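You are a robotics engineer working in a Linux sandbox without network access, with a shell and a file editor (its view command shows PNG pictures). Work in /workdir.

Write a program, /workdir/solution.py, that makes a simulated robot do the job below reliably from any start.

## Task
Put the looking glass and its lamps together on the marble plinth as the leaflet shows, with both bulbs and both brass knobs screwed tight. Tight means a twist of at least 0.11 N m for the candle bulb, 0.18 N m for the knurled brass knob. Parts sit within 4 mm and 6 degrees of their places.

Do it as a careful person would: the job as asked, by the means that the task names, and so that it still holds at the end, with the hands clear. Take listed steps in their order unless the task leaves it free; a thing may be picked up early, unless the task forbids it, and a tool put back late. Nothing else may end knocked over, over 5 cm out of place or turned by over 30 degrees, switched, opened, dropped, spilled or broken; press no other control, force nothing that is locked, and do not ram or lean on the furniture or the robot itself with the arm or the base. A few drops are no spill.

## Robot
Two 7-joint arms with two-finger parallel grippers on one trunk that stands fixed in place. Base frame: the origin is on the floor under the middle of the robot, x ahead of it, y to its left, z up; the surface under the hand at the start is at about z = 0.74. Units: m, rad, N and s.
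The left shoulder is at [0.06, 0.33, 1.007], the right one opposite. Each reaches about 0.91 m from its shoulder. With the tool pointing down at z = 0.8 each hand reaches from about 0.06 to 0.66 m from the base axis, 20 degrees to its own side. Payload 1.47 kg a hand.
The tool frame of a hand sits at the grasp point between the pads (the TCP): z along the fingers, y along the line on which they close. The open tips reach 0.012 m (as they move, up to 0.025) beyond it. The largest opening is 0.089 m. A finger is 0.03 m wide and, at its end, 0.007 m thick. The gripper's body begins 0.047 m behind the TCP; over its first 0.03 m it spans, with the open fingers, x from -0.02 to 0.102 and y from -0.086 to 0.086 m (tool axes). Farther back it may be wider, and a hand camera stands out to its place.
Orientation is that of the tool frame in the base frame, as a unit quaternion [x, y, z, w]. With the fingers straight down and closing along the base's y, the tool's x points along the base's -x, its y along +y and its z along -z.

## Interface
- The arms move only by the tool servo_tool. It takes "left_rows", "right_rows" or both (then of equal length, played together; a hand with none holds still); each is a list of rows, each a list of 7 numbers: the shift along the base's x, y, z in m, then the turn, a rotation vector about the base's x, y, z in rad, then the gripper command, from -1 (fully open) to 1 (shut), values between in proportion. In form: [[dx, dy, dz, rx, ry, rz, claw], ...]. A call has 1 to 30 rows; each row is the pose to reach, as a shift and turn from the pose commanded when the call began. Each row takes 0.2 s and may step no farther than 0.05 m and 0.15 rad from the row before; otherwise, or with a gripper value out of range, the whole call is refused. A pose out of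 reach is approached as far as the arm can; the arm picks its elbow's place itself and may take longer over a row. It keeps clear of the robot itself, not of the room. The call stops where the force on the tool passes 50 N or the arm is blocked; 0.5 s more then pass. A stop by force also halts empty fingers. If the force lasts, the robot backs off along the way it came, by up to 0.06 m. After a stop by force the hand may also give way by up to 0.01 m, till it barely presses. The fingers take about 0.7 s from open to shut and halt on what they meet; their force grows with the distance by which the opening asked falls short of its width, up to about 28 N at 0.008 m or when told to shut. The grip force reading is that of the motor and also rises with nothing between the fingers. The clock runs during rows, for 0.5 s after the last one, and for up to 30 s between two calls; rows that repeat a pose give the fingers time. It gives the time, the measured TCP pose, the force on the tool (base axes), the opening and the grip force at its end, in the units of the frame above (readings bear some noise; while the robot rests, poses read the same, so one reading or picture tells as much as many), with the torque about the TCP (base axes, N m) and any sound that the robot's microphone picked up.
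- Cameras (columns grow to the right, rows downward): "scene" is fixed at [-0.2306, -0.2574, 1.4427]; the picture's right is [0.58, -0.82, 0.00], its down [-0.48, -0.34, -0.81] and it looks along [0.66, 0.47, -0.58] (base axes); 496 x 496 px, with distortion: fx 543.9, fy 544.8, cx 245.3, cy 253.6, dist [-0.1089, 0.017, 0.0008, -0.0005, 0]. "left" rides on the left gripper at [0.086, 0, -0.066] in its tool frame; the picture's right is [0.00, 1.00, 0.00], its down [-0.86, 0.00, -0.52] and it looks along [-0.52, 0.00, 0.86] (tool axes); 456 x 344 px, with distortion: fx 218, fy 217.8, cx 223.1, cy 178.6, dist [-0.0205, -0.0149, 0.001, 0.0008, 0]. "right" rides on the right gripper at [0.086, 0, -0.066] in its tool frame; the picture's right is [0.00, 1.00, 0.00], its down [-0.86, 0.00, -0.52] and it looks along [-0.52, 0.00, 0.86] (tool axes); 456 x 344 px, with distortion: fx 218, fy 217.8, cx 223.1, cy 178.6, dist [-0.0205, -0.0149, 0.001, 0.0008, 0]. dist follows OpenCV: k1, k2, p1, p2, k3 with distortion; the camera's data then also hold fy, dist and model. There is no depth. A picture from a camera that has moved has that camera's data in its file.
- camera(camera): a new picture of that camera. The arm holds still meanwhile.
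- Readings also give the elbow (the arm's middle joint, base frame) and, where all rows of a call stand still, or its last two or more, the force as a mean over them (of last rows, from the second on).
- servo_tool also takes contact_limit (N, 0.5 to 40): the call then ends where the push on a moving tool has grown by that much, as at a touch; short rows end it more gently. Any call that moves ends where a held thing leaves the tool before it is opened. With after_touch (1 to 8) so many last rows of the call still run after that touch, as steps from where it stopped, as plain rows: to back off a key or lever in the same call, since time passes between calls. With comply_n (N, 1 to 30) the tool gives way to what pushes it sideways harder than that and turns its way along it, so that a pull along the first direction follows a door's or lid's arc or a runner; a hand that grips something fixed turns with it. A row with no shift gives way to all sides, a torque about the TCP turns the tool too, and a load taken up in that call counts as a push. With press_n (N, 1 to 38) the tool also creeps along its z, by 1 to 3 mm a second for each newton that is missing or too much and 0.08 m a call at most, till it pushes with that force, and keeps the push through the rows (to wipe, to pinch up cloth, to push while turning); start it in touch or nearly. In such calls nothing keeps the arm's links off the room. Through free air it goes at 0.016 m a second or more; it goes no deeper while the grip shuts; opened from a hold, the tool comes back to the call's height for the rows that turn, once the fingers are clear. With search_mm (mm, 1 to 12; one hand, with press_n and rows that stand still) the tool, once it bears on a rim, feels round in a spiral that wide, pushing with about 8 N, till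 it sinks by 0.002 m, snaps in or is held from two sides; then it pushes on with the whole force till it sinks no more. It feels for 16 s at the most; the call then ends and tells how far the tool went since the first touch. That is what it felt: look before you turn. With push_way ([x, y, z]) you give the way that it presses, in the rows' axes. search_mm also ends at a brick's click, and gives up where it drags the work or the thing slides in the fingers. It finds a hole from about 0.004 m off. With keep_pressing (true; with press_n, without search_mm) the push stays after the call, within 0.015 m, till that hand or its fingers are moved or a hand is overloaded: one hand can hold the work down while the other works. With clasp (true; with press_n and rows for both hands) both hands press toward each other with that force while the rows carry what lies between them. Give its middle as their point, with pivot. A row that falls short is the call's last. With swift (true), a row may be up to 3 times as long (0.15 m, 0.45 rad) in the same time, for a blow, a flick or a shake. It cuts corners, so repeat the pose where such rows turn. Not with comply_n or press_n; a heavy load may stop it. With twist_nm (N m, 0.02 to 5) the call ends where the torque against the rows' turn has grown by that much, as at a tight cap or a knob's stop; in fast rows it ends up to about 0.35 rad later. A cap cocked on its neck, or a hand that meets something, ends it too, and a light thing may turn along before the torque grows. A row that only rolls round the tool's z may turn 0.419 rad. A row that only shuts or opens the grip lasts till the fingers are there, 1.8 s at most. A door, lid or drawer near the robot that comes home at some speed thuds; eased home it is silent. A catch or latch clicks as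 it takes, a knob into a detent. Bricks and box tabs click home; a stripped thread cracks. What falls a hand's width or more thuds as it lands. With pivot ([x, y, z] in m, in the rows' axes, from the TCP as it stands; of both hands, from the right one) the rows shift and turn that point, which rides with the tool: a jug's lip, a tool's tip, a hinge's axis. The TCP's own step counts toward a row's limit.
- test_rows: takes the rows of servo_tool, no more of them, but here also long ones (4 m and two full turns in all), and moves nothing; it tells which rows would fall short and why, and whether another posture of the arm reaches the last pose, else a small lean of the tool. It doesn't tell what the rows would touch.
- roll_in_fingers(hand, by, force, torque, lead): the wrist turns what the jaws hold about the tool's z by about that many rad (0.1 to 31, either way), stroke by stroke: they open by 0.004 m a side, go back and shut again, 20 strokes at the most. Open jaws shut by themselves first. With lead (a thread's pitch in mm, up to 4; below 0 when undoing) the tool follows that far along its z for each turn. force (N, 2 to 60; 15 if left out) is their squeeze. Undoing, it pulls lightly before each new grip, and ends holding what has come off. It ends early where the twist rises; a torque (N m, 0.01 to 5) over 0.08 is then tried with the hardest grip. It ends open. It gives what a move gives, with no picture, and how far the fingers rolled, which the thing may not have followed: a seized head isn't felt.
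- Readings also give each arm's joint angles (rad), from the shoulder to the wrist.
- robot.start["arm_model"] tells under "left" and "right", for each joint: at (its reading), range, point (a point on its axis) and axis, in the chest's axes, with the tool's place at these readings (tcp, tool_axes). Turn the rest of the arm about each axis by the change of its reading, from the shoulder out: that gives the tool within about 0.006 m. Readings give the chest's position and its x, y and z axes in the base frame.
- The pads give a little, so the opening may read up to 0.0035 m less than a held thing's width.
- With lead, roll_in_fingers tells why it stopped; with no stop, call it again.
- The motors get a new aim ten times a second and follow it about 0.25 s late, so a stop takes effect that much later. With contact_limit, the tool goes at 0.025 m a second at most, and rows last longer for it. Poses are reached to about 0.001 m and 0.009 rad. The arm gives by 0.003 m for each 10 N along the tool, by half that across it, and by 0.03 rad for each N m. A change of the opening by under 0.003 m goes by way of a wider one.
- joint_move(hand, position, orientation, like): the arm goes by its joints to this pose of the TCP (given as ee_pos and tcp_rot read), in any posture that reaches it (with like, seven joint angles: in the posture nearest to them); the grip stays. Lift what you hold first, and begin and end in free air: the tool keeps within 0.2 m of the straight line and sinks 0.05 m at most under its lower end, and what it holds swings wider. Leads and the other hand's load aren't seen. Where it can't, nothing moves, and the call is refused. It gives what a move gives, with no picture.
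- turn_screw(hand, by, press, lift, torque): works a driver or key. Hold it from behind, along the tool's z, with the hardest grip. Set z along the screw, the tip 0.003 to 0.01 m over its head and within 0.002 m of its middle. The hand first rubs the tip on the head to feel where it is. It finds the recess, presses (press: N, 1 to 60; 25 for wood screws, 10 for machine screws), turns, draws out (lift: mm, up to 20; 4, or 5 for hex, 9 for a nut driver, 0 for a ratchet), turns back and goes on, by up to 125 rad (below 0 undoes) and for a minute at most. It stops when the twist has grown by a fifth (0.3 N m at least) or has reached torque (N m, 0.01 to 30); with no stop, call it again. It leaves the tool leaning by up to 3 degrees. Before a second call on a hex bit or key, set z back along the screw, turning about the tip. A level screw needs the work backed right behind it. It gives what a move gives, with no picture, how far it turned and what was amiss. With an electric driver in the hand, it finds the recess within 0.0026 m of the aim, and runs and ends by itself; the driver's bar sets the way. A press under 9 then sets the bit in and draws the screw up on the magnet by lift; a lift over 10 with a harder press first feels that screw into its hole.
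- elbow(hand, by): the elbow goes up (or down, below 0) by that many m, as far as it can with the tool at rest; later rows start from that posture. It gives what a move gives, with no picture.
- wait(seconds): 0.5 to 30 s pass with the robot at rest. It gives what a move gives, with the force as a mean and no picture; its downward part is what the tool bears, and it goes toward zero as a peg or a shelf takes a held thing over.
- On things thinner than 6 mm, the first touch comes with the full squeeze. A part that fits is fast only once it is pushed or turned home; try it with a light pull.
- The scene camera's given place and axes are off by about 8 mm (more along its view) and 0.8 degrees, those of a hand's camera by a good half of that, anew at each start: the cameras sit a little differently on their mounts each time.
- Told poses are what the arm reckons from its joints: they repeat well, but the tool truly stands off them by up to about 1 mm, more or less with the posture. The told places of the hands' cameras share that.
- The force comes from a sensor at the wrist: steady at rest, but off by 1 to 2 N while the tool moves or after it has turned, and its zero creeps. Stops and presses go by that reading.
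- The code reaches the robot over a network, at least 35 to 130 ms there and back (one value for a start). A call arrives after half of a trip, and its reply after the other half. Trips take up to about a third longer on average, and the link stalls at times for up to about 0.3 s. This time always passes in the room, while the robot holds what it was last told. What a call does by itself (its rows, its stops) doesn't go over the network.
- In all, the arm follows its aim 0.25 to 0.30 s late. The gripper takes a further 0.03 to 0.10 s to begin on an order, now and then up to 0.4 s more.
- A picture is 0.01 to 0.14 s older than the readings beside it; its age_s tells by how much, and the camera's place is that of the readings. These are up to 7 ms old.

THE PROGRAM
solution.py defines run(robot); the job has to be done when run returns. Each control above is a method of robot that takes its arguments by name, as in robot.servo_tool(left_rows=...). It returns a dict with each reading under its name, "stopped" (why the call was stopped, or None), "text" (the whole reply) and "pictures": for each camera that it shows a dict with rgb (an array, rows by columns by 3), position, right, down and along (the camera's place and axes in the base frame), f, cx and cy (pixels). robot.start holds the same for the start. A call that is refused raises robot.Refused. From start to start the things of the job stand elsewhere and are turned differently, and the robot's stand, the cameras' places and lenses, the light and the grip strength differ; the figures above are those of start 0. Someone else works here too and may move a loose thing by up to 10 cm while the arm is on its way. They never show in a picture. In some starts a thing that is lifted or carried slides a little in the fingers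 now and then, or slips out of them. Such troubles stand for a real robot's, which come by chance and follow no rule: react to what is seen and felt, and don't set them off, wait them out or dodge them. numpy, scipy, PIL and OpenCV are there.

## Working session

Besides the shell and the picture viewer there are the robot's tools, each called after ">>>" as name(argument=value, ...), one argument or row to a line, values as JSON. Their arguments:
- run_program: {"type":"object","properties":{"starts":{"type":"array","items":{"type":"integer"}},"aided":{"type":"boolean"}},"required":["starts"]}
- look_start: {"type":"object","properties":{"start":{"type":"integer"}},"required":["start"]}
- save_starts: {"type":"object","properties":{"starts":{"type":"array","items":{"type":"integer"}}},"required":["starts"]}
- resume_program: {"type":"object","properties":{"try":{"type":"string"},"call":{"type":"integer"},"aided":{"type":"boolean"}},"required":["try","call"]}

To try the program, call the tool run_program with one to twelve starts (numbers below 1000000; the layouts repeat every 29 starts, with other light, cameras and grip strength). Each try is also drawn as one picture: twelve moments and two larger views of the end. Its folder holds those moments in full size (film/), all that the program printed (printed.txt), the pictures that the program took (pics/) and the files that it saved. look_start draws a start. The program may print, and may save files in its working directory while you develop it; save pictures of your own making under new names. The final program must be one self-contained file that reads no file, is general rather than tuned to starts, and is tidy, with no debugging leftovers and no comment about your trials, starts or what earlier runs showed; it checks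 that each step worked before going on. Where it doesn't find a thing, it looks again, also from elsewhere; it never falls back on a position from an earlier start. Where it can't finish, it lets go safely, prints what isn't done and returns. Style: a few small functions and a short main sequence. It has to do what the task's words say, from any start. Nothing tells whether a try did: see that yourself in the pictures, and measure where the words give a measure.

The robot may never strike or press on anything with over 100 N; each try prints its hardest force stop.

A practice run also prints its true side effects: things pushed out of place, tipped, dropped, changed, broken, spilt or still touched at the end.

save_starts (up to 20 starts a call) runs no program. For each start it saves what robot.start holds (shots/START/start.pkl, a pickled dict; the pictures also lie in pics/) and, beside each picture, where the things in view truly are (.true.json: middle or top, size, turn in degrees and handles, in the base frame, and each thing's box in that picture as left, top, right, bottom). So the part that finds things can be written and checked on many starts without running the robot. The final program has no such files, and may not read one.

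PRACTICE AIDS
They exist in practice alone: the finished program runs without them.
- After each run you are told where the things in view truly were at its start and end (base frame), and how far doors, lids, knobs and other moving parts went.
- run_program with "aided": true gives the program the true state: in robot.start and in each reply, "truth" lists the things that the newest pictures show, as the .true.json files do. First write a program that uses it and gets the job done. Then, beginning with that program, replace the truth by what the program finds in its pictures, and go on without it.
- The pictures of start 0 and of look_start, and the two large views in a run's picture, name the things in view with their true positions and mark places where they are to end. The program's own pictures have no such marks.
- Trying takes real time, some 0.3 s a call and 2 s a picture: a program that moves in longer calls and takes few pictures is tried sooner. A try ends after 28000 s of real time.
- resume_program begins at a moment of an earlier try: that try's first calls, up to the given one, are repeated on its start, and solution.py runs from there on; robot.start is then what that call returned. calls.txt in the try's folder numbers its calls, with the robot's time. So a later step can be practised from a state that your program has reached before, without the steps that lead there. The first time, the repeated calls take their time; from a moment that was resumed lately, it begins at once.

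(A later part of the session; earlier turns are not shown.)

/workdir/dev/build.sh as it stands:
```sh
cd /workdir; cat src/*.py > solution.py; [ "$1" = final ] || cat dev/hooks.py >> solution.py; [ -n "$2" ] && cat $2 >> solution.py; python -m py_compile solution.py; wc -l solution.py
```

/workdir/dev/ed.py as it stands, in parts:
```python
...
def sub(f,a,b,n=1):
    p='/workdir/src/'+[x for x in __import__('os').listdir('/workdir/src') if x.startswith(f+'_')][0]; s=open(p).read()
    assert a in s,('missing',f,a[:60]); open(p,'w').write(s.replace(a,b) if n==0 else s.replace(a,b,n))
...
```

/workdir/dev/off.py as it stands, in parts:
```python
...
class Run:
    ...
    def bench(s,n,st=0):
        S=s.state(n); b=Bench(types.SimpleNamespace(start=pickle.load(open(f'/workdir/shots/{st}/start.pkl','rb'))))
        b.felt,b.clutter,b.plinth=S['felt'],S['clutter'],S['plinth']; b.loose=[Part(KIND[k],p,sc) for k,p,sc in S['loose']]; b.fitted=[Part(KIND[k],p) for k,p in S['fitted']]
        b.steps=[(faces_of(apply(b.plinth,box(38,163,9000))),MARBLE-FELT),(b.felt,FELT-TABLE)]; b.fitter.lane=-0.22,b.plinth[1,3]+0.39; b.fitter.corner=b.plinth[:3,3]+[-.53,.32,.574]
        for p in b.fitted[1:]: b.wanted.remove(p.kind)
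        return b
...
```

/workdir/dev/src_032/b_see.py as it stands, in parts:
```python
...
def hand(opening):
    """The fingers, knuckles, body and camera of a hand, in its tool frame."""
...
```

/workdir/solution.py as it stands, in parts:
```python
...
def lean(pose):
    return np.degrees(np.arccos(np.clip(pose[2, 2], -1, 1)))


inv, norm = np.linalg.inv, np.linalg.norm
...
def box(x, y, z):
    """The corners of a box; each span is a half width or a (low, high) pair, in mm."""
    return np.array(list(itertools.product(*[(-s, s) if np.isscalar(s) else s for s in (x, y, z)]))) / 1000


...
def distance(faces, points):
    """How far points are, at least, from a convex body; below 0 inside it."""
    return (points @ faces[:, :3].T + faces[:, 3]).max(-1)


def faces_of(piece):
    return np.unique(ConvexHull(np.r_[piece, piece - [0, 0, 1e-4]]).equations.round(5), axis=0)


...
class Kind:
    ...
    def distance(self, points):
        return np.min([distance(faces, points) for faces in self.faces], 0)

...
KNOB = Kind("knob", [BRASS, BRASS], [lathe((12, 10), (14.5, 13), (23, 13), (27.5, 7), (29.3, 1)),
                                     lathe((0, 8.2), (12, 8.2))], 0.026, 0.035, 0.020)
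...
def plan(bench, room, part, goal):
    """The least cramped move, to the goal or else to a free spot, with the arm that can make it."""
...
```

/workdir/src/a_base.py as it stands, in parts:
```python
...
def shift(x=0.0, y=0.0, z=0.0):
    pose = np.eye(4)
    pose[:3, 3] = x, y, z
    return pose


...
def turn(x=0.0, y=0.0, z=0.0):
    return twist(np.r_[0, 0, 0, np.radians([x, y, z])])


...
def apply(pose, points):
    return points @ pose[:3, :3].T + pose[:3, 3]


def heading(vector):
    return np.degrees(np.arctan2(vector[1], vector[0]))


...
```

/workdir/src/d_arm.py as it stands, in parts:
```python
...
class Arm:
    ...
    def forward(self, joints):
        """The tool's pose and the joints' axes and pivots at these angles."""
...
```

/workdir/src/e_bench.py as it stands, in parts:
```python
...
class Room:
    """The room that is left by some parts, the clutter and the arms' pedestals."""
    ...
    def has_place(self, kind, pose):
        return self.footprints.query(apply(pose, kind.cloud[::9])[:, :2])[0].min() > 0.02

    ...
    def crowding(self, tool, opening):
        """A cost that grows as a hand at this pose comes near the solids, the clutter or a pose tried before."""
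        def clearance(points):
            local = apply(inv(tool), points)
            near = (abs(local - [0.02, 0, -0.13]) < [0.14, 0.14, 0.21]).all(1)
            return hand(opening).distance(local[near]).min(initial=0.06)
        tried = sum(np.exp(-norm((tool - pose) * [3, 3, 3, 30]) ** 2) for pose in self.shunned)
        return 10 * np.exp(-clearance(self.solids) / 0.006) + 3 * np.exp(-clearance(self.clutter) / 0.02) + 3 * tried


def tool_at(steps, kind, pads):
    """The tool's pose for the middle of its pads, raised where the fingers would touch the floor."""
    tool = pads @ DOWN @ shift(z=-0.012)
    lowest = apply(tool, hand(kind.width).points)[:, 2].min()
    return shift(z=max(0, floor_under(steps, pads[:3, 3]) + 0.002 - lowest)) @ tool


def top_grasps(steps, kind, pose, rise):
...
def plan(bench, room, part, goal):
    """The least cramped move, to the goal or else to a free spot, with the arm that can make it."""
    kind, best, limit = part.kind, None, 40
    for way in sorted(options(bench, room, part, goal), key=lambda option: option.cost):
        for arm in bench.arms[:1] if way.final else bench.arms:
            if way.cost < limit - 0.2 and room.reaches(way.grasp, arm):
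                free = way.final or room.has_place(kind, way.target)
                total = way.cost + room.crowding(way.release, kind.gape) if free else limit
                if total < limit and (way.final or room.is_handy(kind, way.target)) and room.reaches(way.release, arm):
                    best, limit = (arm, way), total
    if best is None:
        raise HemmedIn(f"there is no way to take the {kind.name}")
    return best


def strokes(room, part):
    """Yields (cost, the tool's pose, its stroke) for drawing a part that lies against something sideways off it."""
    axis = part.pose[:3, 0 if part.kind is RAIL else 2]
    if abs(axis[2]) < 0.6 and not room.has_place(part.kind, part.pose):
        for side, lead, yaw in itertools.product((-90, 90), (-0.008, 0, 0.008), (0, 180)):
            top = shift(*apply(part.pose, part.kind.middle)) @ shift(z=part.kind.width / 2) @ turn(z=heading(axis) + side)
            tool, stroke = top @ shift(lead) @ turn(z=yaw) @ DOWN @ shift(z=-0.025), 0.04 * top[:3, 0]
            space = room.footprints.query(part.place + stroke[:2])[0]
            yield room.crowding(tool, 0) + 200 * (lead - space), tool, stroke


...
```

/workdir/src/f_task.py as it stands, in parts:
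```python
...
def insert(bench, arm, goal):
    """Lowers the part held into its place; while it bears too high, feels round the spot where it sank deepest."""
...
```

View /workdir/runs/035_start6/film.png

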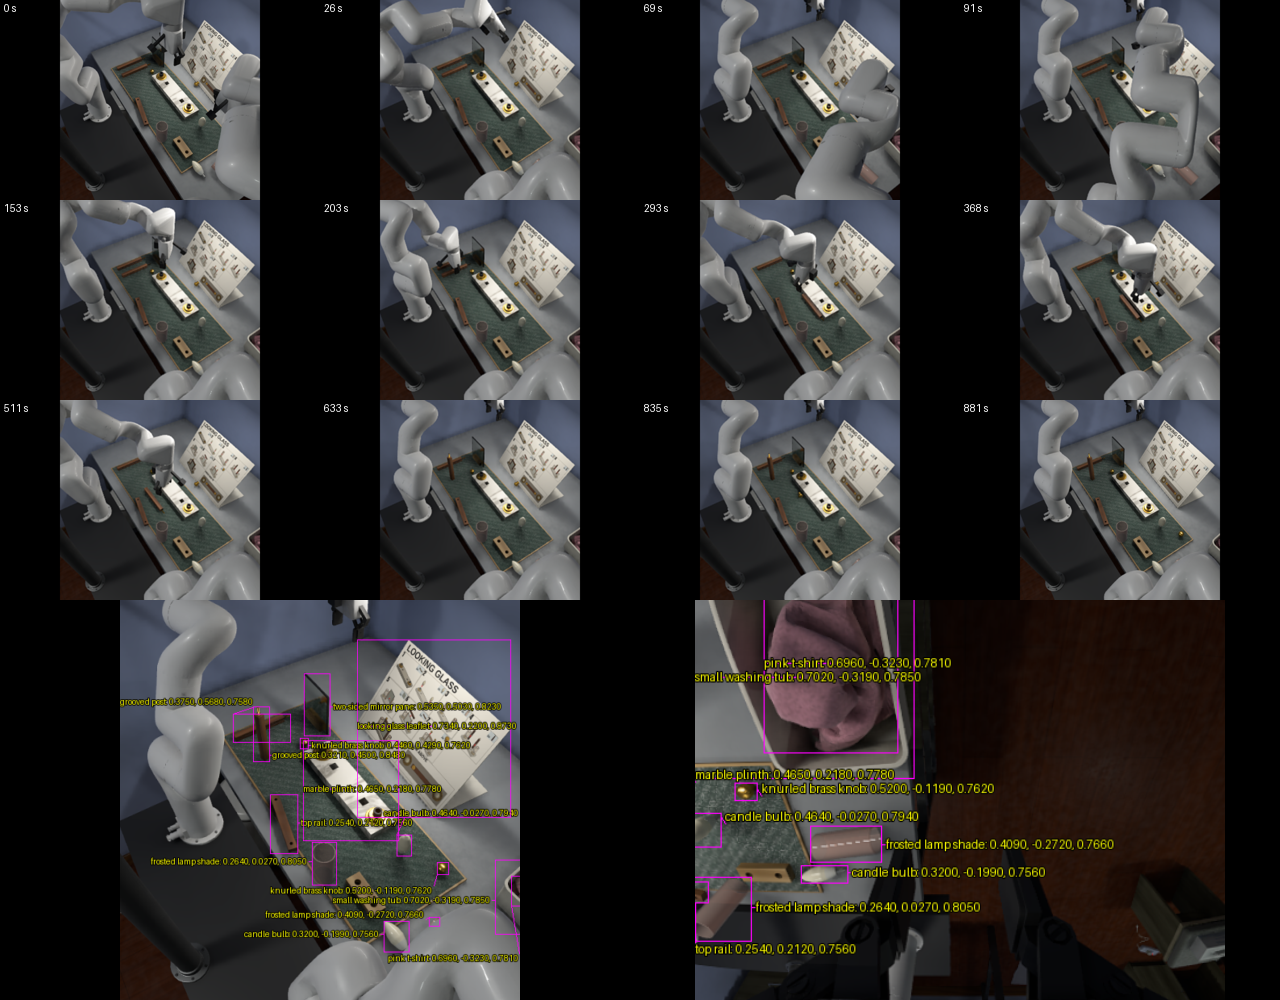

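```bash
cd /workdir && cat > dev/tub2.py <<'E'
import sys; sys.path.insert(0,'dev')
from off import *
import json
R=Run(35,6)
seen={}
for i,l in enumerate(R.L):
    for t in l['truth'] or []:
        if 'tub' in t['name']: print(i,l['tag'],{k:v for k,v in t.items() if k!='name'})
b=R.bench(92,6)
C=b.clutter; print(len(C)); T=C[C[:,1]<-0.05]; print(len(T),T.min(0),T.max(0))
a=b.helper
for q in ([-0.059,0.501,0.035,2.136,1.337,1.215,-2.602],[-0.063,0.613,0.042,2.098,1.36,1.192,-2.674],[-0.115,0.572,0.005,2.105,1.288,1.253,-2.655]):
    tool,axes,piv=a.forward(np.array(q)); print(tool.round(3)); print(piv[3:],axes[3:])
    H=apply(tool,hand(0.044).points); print(H.min(0),H.max(0))
    room=Room(b,b.parts); print('crowd',room.crowding(tool,0.044), KDTree(C).query(np.linspace(piv[5],piv[3],9))[0])
im=np.zeros((1200,750,3),np.uint8)
for p in C[np.argsort(C[:,2])]: cv2.circle(im,(int((p[0]-.15)*1000),int((.7-p[1])*1000)),2,(255,int(min(255,(p[2]-.74)*1500)),0),-1)
for p in H: cv2.circle(im,(int((p[0]-.15)*1000),int((.7-p[1])*1000)),2,(0,255,255),-1)
for p in piv: cv2.circle(im,(int((p[0]-.15)*1000),int((.7-p[1])*1000)),6,(0,255,0),-1)
cv2.imwrite('v/a.jpg',im[::2,::2,::-1].copy())
E
python3 dev/tub2.py 2>&1 | cut -c1-260; grep -n "def hand" -A14 src/*.py
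```

```text
0 find_plinth/views_of_table {'centre': [0.69, -0.302, 0.785], 'size': [0.175, 0.235, 0.09], 'yaw': 90.0, 'tilt': 0, 'foot_top_z': [0.74, 0.83]}
1 find_plinth/views_of_table {'centre': [0.69, -0.302, 0.785], 'size': [0.175, 0.235, 0.09], 'yaw': 90.0, 'tilt': 0, 'foot_top_z': [0.74, 0.83]}
2 find_plinth/views_of_table {'centre': [0.69, -0.302, 0.785], 'size': [0.175, 0.235, 0.09], 'yaw': 90.0, 'tilt': 0, 'foot_top_z': [0.74, 0.83]}
3 find_plinth/views_of_table {'centre': [0.69, -0.302, 0.785], 'size': [0.175, 0.235, 0.09], 'yaw': 90.0, 'tilt': 0, 'foot_top_z': [0.74, 0.83]}
4 find_plinth/views_of_table {'centre': [0.69, -0.302, 0.785], 'size': [0.175, 0.235, 0.09], 'yaw': 90.0, 'tilt': 0, 'foot_top_z': [0.74, 0.83]}
5 find_plinth/views_of_table {'centre': [0.69, -0.302, 0.785], 'size': [0.175, 0.235, 0.09], 'yaw': 90.0, 'tilt': 0, 'foot_top_z': [0.74, 0.83]}
6 find_plinth/views_around {'centre': [0.69, -0.302, 0.785], 'size': [0.175, 0.235, 0.09], 'yaw': 90.0, 'tilt': 0, 'foot_top_z': [0.74, 0.83]}
7 find_plinth/views_around {'centre': [0.69, -0.302, 0.785], 'size': [0.175, 0.235, 0.09], 'yaw': 90.0, 'tilt': 0, 'foot_top_z': [0.74, 0.83]}
8 find_plinth/views_around {'centre': [0.69, -0.302, 0.785], 'size': [0.175, 0.235, 0.09], 'yaw': 90.0, 'tilt': 0, 'foot_top_z': [0.74, 0.83]}
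9 find_plinth/views_around {'centre': [0.69, -0.302, 0.785], 'size': [0.175, 0.235, 0.09], 'yaw': 90.0, 'tilt': 0, 'foot_top_z': [0.74, 0.83]}
11 explore/views_of_table {'centre': [0.69, -0.302, 0.785], 'size': [0.175, 0.235, 0.09], 'yaw': 90.0, 'tilt': 0, 'foot_top_z': [0.74, 0.83]}
12 explore/views_of_table {'centre': [0.69, -0.302, 0.785], 'size': [0.175, 0.235, 0.09], 'yaw': 90.0, 'tilt': 0, 'foot_top_z': [0.74, 0.83]}
13 explore/views_of_table {'centre': [0.69, -0.302, 0.785], 'size': [0.175, 0.235, 0.09], 'yaw': 90.0, 'tilt': 0, 'foot_top_z': [0.74, 0.83]}
14 explore/views_of_table {'centre': [0.69, -0.302, 0.785], 'size': [0.175, 0.235, 0.09], 'yaw': 90.0, 'tilt': 0, 'foot_top_z': [0.74, 0.83]}
15 explore/views_of_table {'centre': [0.69, -0.302, 0.785], 'size': [0.175, 0.235, 0.09], 'yaw': 90.0, 'tilt': 0, 'foot_top_z': [0.74, 0.83]}
20 close_views/views_around {'centre': [0.69, -0.302, 0.785], 'size': [0.175, 0.235, 0.09], 'yaw': 90.0, 'tilt': 0, 'foot_top_z': [0.74, 0.83]}
23 close_views/views_around {'centre': [0.69, -0.302, 0.785], 'size': [0.175, 0.235, 0.09], 'yaw': 90.0, 'tilt': 0, 'foot_top_z': [0.74, 0.83]}
24 close_views/views_around {'centre': [0.69, -0.302, 0.785], 'size': [0.175, 0.235, 0.09], 'yaw': 90.0, 'tilt': 0, 'foot_top_z': [0.74, 0.83]}
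25 close_views/views_around {'centre': [0.69, -0.302, 0.785], 'size': [0.175, 0.235, 0.09], 'yaw': 90.0, 'tilt': 0, 'foot_top_z': [0.74, 0.83]}
30 close_views/views_around {'centre': [0.69, -0.302, 0.785], 'size': [0.175, 0.235, 0.09], 'yaw': 90.0, 'tilt': 0, 'foot_top_z': [0.74, 0.83]}
31 close_views/views_around {'centre': [0.69, -0.302, 0.785], 'size': [0.175, 0.235, 0.09], 'yaw': 90.0, 'tilt': 0, 'foot_top_z': [0.74, 0.83]}
34 close_views/views_around {'centre': [0.69, -0.302, 0.785], 'size': [0.175, 0.235, 0.09], 'yaw': 90.0, 'tilt': 0, 'foot_top_z': [0.74, 0.83]}
37 close_views/views_around {'centre': [0.69, -0.302, 0.785], 'size': [0.175, 0.235, 0.09], 'yaw': 90.0, 'tilt': 0, 'foot_top_z': [0.74, 0.83]}
38 close_views/views_around {'centre': [0.69, -0.302, 0.785], 'size': [0.175, 0.235, 0.09], 'yaw': 90.0, 'tilt': 0, 'foot_top_z': [0.74, 0.83]}
41 close_views/views_around {'centre': [0.69, -0.302, 0.785], 'size': [0.175, 0.235, 0.09], 'yaw': 90.0, 'tilt': 0, 'foot_top_z': [0.74, 0.83]}
44 close_views/views_around {'centre': [0.69, -0.302, 0.785], 'size': [0.175, 0.235, 0.09], 'yaw': 90.0, 'tilt': 0, 'foot_top_z': [0.74, 0.83]}
47 close_views/views_around {'centre': [0.69, -0.302, 0.785], 'size': [0.175, 0.235, 0.09], 'yaw': 90.0, 'tilt': 0, 'foot_top_z': [0.74, 0.83]}
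50 close_views/views_around {'centre': [0.69, -0.302, 0.785], 'size': [0.175, 0.235, 0.09], 'yaw': 90.0, 'tilt': 0, 'foot_top_z': [0.74, 0.83]}
53 close_views/views_around {'centre': [0.69, -0.302, 0.785], 'size': [0.175, 0.235, 0.09], 'yaw': 90.0, 'tilt': 0, 'foot_top_z': [0.74, 0.83]}
63 close_views/views_around {'centre': [0.69, -0.302, 0.785], 'size': [0.175, 0.235, 0.09], 'yaw': 90.0, 'tilt': 0, 'foot_top_z': [0.74, 0.83]}
72 close_views/views_around {'centre': [0.69, -0.302, 0.785], 'size': [0.175, 0.235, 0.09], 'yaw': 90.0, 'tilt': 0, 'foot_top_z': [0.74, 0.83]}
73 close_views/views_around {'centre': [0.69, -0.302, 0.785], 'size': [0.175, 0.235, 0.09], 'yaw': 90.0, 'tilt': 0, 'foot_top_z': [0.74, 0.83]}
76 close_views/views_around {'centre': [0.69, -0.302, 0.785], 'size': [0.175, 0.235, 0.09], 'yaw': 90.0, 'tilt': 0, 'foot_top_z': [0.74, 0.83]}
83 close_views/views_around {'centre': [0.69, -0.302, 0.785], 'size': [0.175, 0.235, 0.09], 'yaw': 90.0, 'tilt': 0, 'foot_top_z': [0.74, 0.83]}
85 take/approach {'centre': [0.69, -0.302, 0.785], 'size': [0.175, 0.235, 0.09], 'yaw': 90.0, 'tilt': 0, 'foot_top_z': [0.74, 0.83]}
86 close_views/views_around {'centre': [0.69, -0.302, 0.785], 'size': [0.175, 0.235, 0.09], 'yaw': 90.0, 'tilt': 0, 'foot_top_z': [0.74, 0.83]}
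5554
1479 [ 0.294 -0.416  0.748] [ 0.846 -0.056  0.996]
[[-0.002  1.     0.004  0.52 ]
 [ 0.395 -0.003  0.919 -0.14 ]
 [ 0.919  0.004 -0.394  0.819]
 [ 0.     0.     0.     1.   ]]
[[ 0.247 -0.339  1.239]
 [ 0.48  -0.341  0.977]
 [ 0.48  -0.341  0.977]
 [ 0.52  -0.278  0.879]] [[ 0.028  0.999  0.017]
 [ 0.484  0.001 -0.875]
 [ 0.857  0.2    0.474]
 [ 0.004  0.919 -0.395]]
[ 0.453 -0.413  0.794] [ 0.587 -0.112  0.967]
crowd 2.147280422345332 [0.127 0.166 0.202 0.24  0.28  0.321 0.362 0.404 0.446]
[[ 0.001  1.     0.004  0.52 ]
 [ 0.395 -0.004  0.919 -0.14 ]
 [ 0.919  0.    -0.395  0.778]
 [ 0.     0.     0.     1.   ]]
[[ 0.271 -0.341  1.217]
 [ 0.485 -0.34   0.938]
 [ 0.485 -0.34   0.938]
 [ 0.519 -0.278  0.837]] [[ 0.028  0.999  0.024]
 [ 0.418  0.01  -0.908]
 [ 0.894  0.174  0.413]
 [ 0.004  0.919 -0.395]]
[ 0.453 -0.413  0.753] [ 0.587 -0.113  0.925]
crowd 2.2980935569846648 [0.111 0.145 0.182 0.218 0.254 0.292 0.332 0.372 0.414]
[[-0.001  1.     0.005  0.52 ]
 [ 0.396 -0.004  0.918 -0.176]
 [ 0.918  0.003 -0.396  0.794]
 [ 0.     0.     0.     1.   ]]
[[ 0.262 -0.353  1.225]
 [ 0.483 -0.376  0.954]
 [ 0.483 -0.376  0.954]
 [ 0.519 -0.314  0.854]] [[ 0.11   0.994  0.003]
 [ 0.446 -0.047 -0.894]
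 [ 0.884  0.182  0.431]
 [ 0.004  0.918 -0.396]]
[ 0.452 -0.45   0.769] [ 0.587 -0.149  0.942]
crowd 3.9729337544280376 [0.128 0.162 0.199 0.235 0.27  0.308 0.347 0.387 0.428]
src/b_see.py:4:def hand(opening):
src/b_see.py-5-    """The fingers, knuckles, body and camera of a hand, in its tool frame."""
src/b_see.py-6-    half = opening * 500
src/b_see.py-7-    tip = 25 - 13 * (half / 44.5) ** 3
src/b_see.py-8-    finger = np.r_[box(15, (half, half + 7), (tip, tip)), box(15, (half, half + 14), (tip - 46, tip - 8))]
src/b_see.py-9-    knuckle = np.r_[box(15, (half, half + 20), (tip - 42, tip - 42)), box(20, (0, half + 45), (-80, -47))]
src/b_see.py-10-    return Kind("hand", [], [finger, finger * [1, -1, 1], knuckle, knuckle * [1, -1, 1], box(40, 55, (-280, -80)),
src/b_see.py-11-                             box((-70, -40), 20, (-150, -100)), box((40, 105), 20, (-100, -47))])
src/b_see.py-12-
src/b_see.py-13-
src/b_see.py-14-# ---------------------------------------------------------------- seeing
src/b_see.py-15-
src/b_see.py-16-# Colours with their log(red / green) and log(blue / green), against white.
src/b_see.py-17-COLOURS, TINTS = map(np.array, zip(
src/b_see.py-18-    (GREEN, (-0.175, -0.03)), (GREY, (-0.05, 0.06)), (WHITE, (0, 0)), (CREAM, (0, -0.06)), (CREAM, (0.02, -0.12)),
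```

```bash
cd /workdir && cat dev/ed.py && python3 - <<'E'
import sys; sys.path.insert(0,'dev')
from ed import *
sub('e','''                free = way.final or room.has_place(kind, way.target)
                total = way.cost + room.crowding(way.release, kind.gape) if free else limit
''','''                total = way.cost + room.release_cost(kind, way)
''')
sub('e','''+ 3 * tried

''','''+ 3 * tried

    def release_cost(self, kind, way):
        """How cramped the hand is as it lets go and, on a free spot, as it backs off."""
        if not way.final and not self.has_place(kind, way.target):
            return np.inf
        backs = [0] if way.final else [0, 0.02, 0.04]
        return sum(self.crowding(way.release @ shift(z=-back), kind.gape) for back in backs)

''')
sub('e','''        for side, lead, yaw in itertools.product((-90, 90), (-0.008, 0, 0.008), (0, 180)):
            top = shift(*apply(part.pose, part.kind.middle)) @ shift(z=part.kind.width / 2) @ turn(z=heading(axis) + side)
''','''        crest = shift(*apply(part.pose, part.kind.middle)) @ shift(z=part.kind.width / 2)
        for side, lead, yaw in itertools.product((-90, 90), (-0.008, 0, 0.008), (0, 180)):
            top = crest @ turn(z=heading(axis) + side)
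''')
E
cat dev/ksim.py
```

```text
import re
def sub(f,a,b,n=1):
    p='/workdir/src/'+[x for x in __import__('os').listdir('/workdir/src') if x.startswith(f+'_')][0]; s=open(p).read()
    assert a in s,('missing',f,a[:60]); open(p,'w').write(s.replace(a,b) if n==0 else s.replace(a,b,n))
def fn(f,name,new):
    """replace a function or method"""
    p='/workdir/src/'+[x for x in __import__('os').listdir('/workdir/src') if x.startswith(f+'_')][0]; s=open(p).read()
    m=re.search(r'^( *)def '+name+r'\(.*\n(?:\n*\1 .*\n)*',s,re.M); assert m,name
    open(p,'w').write(s[:m.start()]+(new.strip('\n')+'\n' if new else '')+(s[m.end():] if new else s[m.end():].lstrip('\n')))
# kinematic simulation of the whole job with mocked vision; reports clearances
import off,tsim,tk3,io,contextlib,traceback
from off import *
from tk import servo
PAR=np.array([-0.4723, 0.3237, 0.0747, 0.0642, 0.0631, 0.0364])
class Fake:
    class Refused(Exception): pass
    def __init__(s,st): s.st=st; s.start=pickle.load(open(f'/workdir/shots/{st}/start.pkl','rb')); s.R={k:v for k,v in s.start.items() if k!='pictures'}; s.worst={}; s.calls=0; s.out=[]
    def note(s,key,v,q):
        if v<s.worst.get(key,(9,))[0]: s.worst[key]=v,'/'.join(f.name for f in traceback.extract_stack() if f.filename=='src' and f.name not in('run','call','travel','move','take','close_views'))+':'+s.kind,q[:6].round(2)
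    def put(s,h,q):
        arm=s.b.arms[h=='right']; T,_,pv=arm.forward(q); s.R[h+'_ee_pos']=T[:3,3]; s.R[h+'_tcp_rot']=Rotation.from_matrix(T[:3,:3]).as_quat(); s.R[h+'_joint angles']=q
        if h=='left':
            c=tk3.clr(tk3.frame(q,s.st)[None],PAR)[0]
            if s.calls>2 or c<s.c0-0.002: s.note('rail',c,q); s.note('rail'+sys._getframe(1).f_code.co_name[0],c,q)
            s.note('wall',tk3.BOARD[s.st%29][1]+.63-max(pv[5][1]+.13,apply(T,hand(.089).points)[:,1].max()),q)
        s.note('limit',min((q-arm.limits[:,0]).min(),(arm.limits[:,1]-q).min())+.06,q); return T
    def reply(s): s.calls+=1; return dict(s.R,stopped=None)
    def wait(s,**k): return s.reply()
    def servo_tool(s,left_rows=None,right_rows=None,**k):
        h='left' if left_rows else 'right'; arm=s.b.arms[h=='right']; q=np.array(s.R[h+'_joint angles']); T=arm.forward(q)[0]; rows=left_rows or right_rows; last=np.zeros(6)
        for i,r in enumerate(rows):
            if i<len(rows)-1 and norm(r[:6]-last)<0.02: continue
            last=np.array(r[:6]); g=moved(T,last); q2=servo(arm,q,g); s.note('jerk',1-abs(q2-q).max(),q); q=q2; s.note('miss',-norm(gap(s.put(h,q),g)),q)
            if sys._getframe(3).f_code.co_name in('travel','approach') and 'contact_limit' not in k:
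                O=np.vstack([p.cloud for p in s.b.loose+s.b.fitted]); O=apply(inv(g),O[O[:,2]>g[2,3]-.1]); s.note('graze',off.hand(round(arm.opening,3)).distance(O[norm(O,axis=1)<.3]).min(initial=1),q)
        s.R[h+'_gripper_width']=s.width if rows[-1][6]==1 else (1-rows[-1][6])/2*FULL_OPENING; return s.reply()
    def joint_move(s,hand,position,orientation,like):
        q=np.array(s.R[hand+'_joint angles']); arm=s.b.arms[hand=='right']; O=np.vstack([p.cloud for p in s.b.loose+s.b.fitted]+[s.b.clutter]); tree=KDTree(O[O[:,2]>.8])
        P=np.r_[off.hand(.06).points,arm.load.cloud[::5] if arm.load else np.zeros((0,3))]
        for t in np.linspace(0,1,int(abs(like-q).max()/.12)+2)[1:]:
            T=s.put(hand,q+(like-q)*t); s.note('things',tree.query(apply(T,P))[0].min(),q)
        return s.reply()
def sim(st,seed=None):
    F=Fake(st); b=F.b=tsim.bench_of(st%29); b.arms=b.fitter,b.helper=Arm(F,'left'),Arm(F,'right'); F.kind=''; F.c0=tk3.clr(tk3.frame(b.fitter.joints,st)[None],PAR)[0]; rng=np.random.default_rng(seed)
    if seed is not None:
        for p in b.loose:
            for _ in range(20*(rng.random()<.4 and p.kind is not PANE)):
                P=moved(p.pose,[*turn(z=rng.uniform(0,360))[:2,0]*rng.uniform(.04,.1),0,0,0,0]); P=shift(*p.place)@turn(z=rng.uniform(-25,25))@shift(*-p.place)@P; c=apply(P,p.kind.cloud)
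                if KDTree(np.vstack([o.cloud for o in b.loose+b.fitted if o is not p]+[b.clutter])[:,:2]).query(c[:,:2])[0].min()>.02 and distance(b.felt,c).max()<0.01: p.pose=P; break
    def explore():
        [a.unfold() for a in b.arms]
        b.views_of_table(b.fitter); b.views_around(b.fitter,b.plinth[:2,3]); aside,*ends=apply(b.plinth,np.array([[-0.03,-0.12,0],[0,-0.1,0],[0,0.1,0]]))[:,:2]
        b.views_of_table(b.helper); b.views_around(b.helper,aside); b.fitter.lane=-0.22,b.plinth[1,3]+.39; b.fitter.corner=b.plinth[:3,3]+[-.53,.32,.574]; [b.close_views(b.fitter,e,0) for e in ends]
    if seed is not None: b.free_spots=lambda *a:[(c+rng.uniform(0,2),p) for c,p in Bench.free_spots(b,*a)]
    b.explore=explore; b.notice=lambda *a:None
    def plan_(bench,room,part,goal):
        F.width,F.kind=part.kind.width,part.kind.name; r=plan(bench,room,part,None if seed is not None and part.kind is not PANE and rng.random()<.4 else goal); c=room.crowding(r[1].grasp,part.kind.width+SLACK)
        F.out.append(('c' if goal is None else '')+part.kind.name[:2]+r[0].side[0].upper()+('t' if lean(part.pose)<12 and lean(r[1].grasp@DOWN)>5 else '')+(f'({c:.0f})' if c>2.5 else '')+'.'*r[1].final); return r
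    def screw(arm): arm.let_go(); return True
    def lower_(arm,pose,start,*a,**k): arm.bring(pose); return 0
    vars(off).update(votes=lambda *a:(),Bench=lambda r:b,plan=plan_,best_part=lambda *a:Part(a[2],a[5][0]),likeness=lambda *a:1,fit=lambda v,k,p,*a:p,face_groove=lambda *a:None,screw_in=screw,lower=lower_); Arm.look=lambda s:None
    with contextlib.redirect_stdout(io.StringIO()) as o: off.run(F)
    LIM=dict(rail=-1,rails=.022,railj=.022,wall=.02,limit=0.0,jerk=.45,miss=-.002,things=.012,graze=.005)
    print(st,f'calls {F.calls} rail {F.worst.get("rail",[0])[0]*1000:.0f}',*[x for x in F.out if (seed is None or '(' in x) and (len(x)!=4 or x[-1]!='.')],*[l for l in o.getvalue().split('\n') if l and 'together' not in l][:3])
    for k,(v,w,q) in F.worst.items():
        if v<LIM[k]: print(f'    {k} {v:.3f} {w} {q}')
    sys.stdout.flush()
if __name__=='__main__':
    for st in eval(sys.argv[1]): sim(st,int(sys.argv[2])+st if len(sys.argv)>2 else None)
```

```bash
cd /workdir && export OMP_NUM_THREADS=1 && (time timeout 560 python3 dev/ksim.py "range(0,15)" > /tmp/k1.txt 2>&1) 2>&1 | grep real & (cd /workdir; OMP_NUM_THREADS=1 timeout 560 python3 dev/ksim.py "range(15,29)" > /tmp/k2.txt 2>&1); wait; cat /tmp/k1.txt /tmp/k2.txt | cut -c1-170
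```

```text
real	9m20.019s
0 calls 334 rail 76 poL poL
1 calls 411 rail 28 buR poL poL knR knR
2 calls 436 rail 14 buR shR shR poL poL knLt
    railj 0.014 assemble/locate/scan/views_around/hop/jump:pane [ 0.1  -0.48  0.42  1.95  0.34  1.59]
15 calls 402 rail 36 buR poL poL knRt knR
16 calls 386 rail 19 shR poL poL knR
    railj 0.019 assemble/locate/scan/views_around/hop/jump:pane [ 0.03 -0.41  0.4   1.9   0.31  1.57]
17 calls 374 rail 62 buR shR poL poL
```

```bash
cd /workdir && export OMP_NUM_THREADS=1 && nproc && uptime && ps aux --sort=-%cpu | head -5 | cut -c1-150; timeout 500 python3 -m cProfile -s cumtime dev/ksim.py "[17]" 2>&1 | head -32 | cut -c1-130
```

```text
1
 12:07:25 up 14:58,  0 users,  load average: 1.86, 1.76, 1.24
USER       PID %CPU %MEM    VSZ   RSS TTY      STAT START   TIME COMMAND
root      8419  0.6  0.0      0     0 ?        I    06:47   1:59 [kdamond.0]
root         1  0.5  0.3  66724 14452 ?        S<Ll Dec22   4:49 /process_api --firecracker-init --addr 0.0.0.0:2024 --max-ws-buffer-size 32768 --bloc
root     10487  0.0  0.0      0     0 ?        I    10:17   0:01 [kworker/1:2-virtio_vsock]
17 calls 374 rail 62 buR shR poL poL
         64824025 function calls (64791311 primitive calls) in 129.390 seconds

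   Ordered by: cumulative time

   ncalls  tottime  percall  cumtime  percall filename:lineno(function)
    413/1    0.006    0.000  129.589  129.589 {built-in method builtins.exec}
        1    0.000    0.000  129.589  129.589 ksim.py:1(<module>)
        1    0.000    0.000  128.889  128.889 ksim.py:34(sim)
        1    0.000    0.000  128.880  128.880 src:1290(run)
        1    0.001    0.001  128.798  128.798 src:1273(assemble)
       10    0.001    0.000   81.941    8.194 src:1221(move)
       14    0.002    0.000   68.992    4.928 src:1050(take)
       14    0.035    0.003   63.165    4.512 ksim.py:47(plan_)
       14    1.161    0.083   63.072    4.505 src:979(plan)
     8794    0.186    0.000   44.155    0.005 src:528(posture)
       10    0.006    0.001   41.487    4.149 src:1247(clear_the_way)
       70    0.168    0.002   41.389    0.591 src:1005(pick_cost)
      355    0.009    0.000   39.244    0.111 src:623(can_descend)
    13273    0.065    0.000   36.265    0.003 src:887(reaches)
      378    0.015    0.000   36.122    0.096 src:630(reaches)
    10607    2.019    0.000   32.853    0.003 src:508(inverse)
   969680    6.146    0.000   32.227    0.000 src:954(set_downs)
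    91685   11.044    0.000   29.943    0.000 src:499(forward)
15668/15597    0.026    0.000   29.348    0.002 {built-in method builtins.any}
3479/2725    0.006    0.000   26.032    0.010 {built-in method builtins.next}
   474230    1.879    0.000   23.229    0.000 src:43(turn)
199275/199191    0.792    0.000   22.249    0.000 {built-in method builtins.sorted}
  1117721    5.305    0.000   21.645    0.000 src:36(twist)
   943302    3.785    0.000   21.351    0.000 src:966(options)
     3327    0.074    0.000   20.872    0.006 src:603(within_reach)
     6654    0.019    0.000   20.710    0.003 src:608(<genexpr>)
```

```bash
cd /workdir && export OMP_NUM_THREADS=1 && cat > dev/tub3.py <<'E'
import sys; sys.path.insert(0,'dev')
from off import *
R=Run(35,6); b=R.bench(90,6)
part=min((p for p in b.loose if p.kind is KNOB),key=lambda p:norm(p.place-[.392,.249]))
room=Room(b,[o for o in b.parts if o is not part]); t=time.time(); arm,w=plan(b,room,part,None)
print(arm.side,w.cost,room.release_cost(KNOB,w),w.target[:3,3],lean(w.target),w.release[:3,2],time.time()-t)
TUB=faces_of(box((572,808),(-390,-214),(740,830)))
print([distance(TUB,apply(w.release@shift(z=-k),hand(.044).cloud)).min() for k in (0,.04)])
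E
python3 dev/tub3.py; sh dev/build.sh final; awk 'length>120' solution.py; grep -n "truth\|open(\|pickle\|import os" solution.py; python3 -m pyflakes solution.py 2>&1 | head; rm -rf dev/src_036; cp -r src dev/src_036; cp solution.py dev/solution_036.py
```

```text
left 19.039614618291033 0.5498077352080815 [ 0.532 -0.113  0.756] 72.0 [ 0.12  0.07 -0.99] 6.611888408660889
[np.float64(0.0296186427777356), np.float64(0.03455733661197383)]
1297 solution.py
python3.13: No module named pyflakes
```

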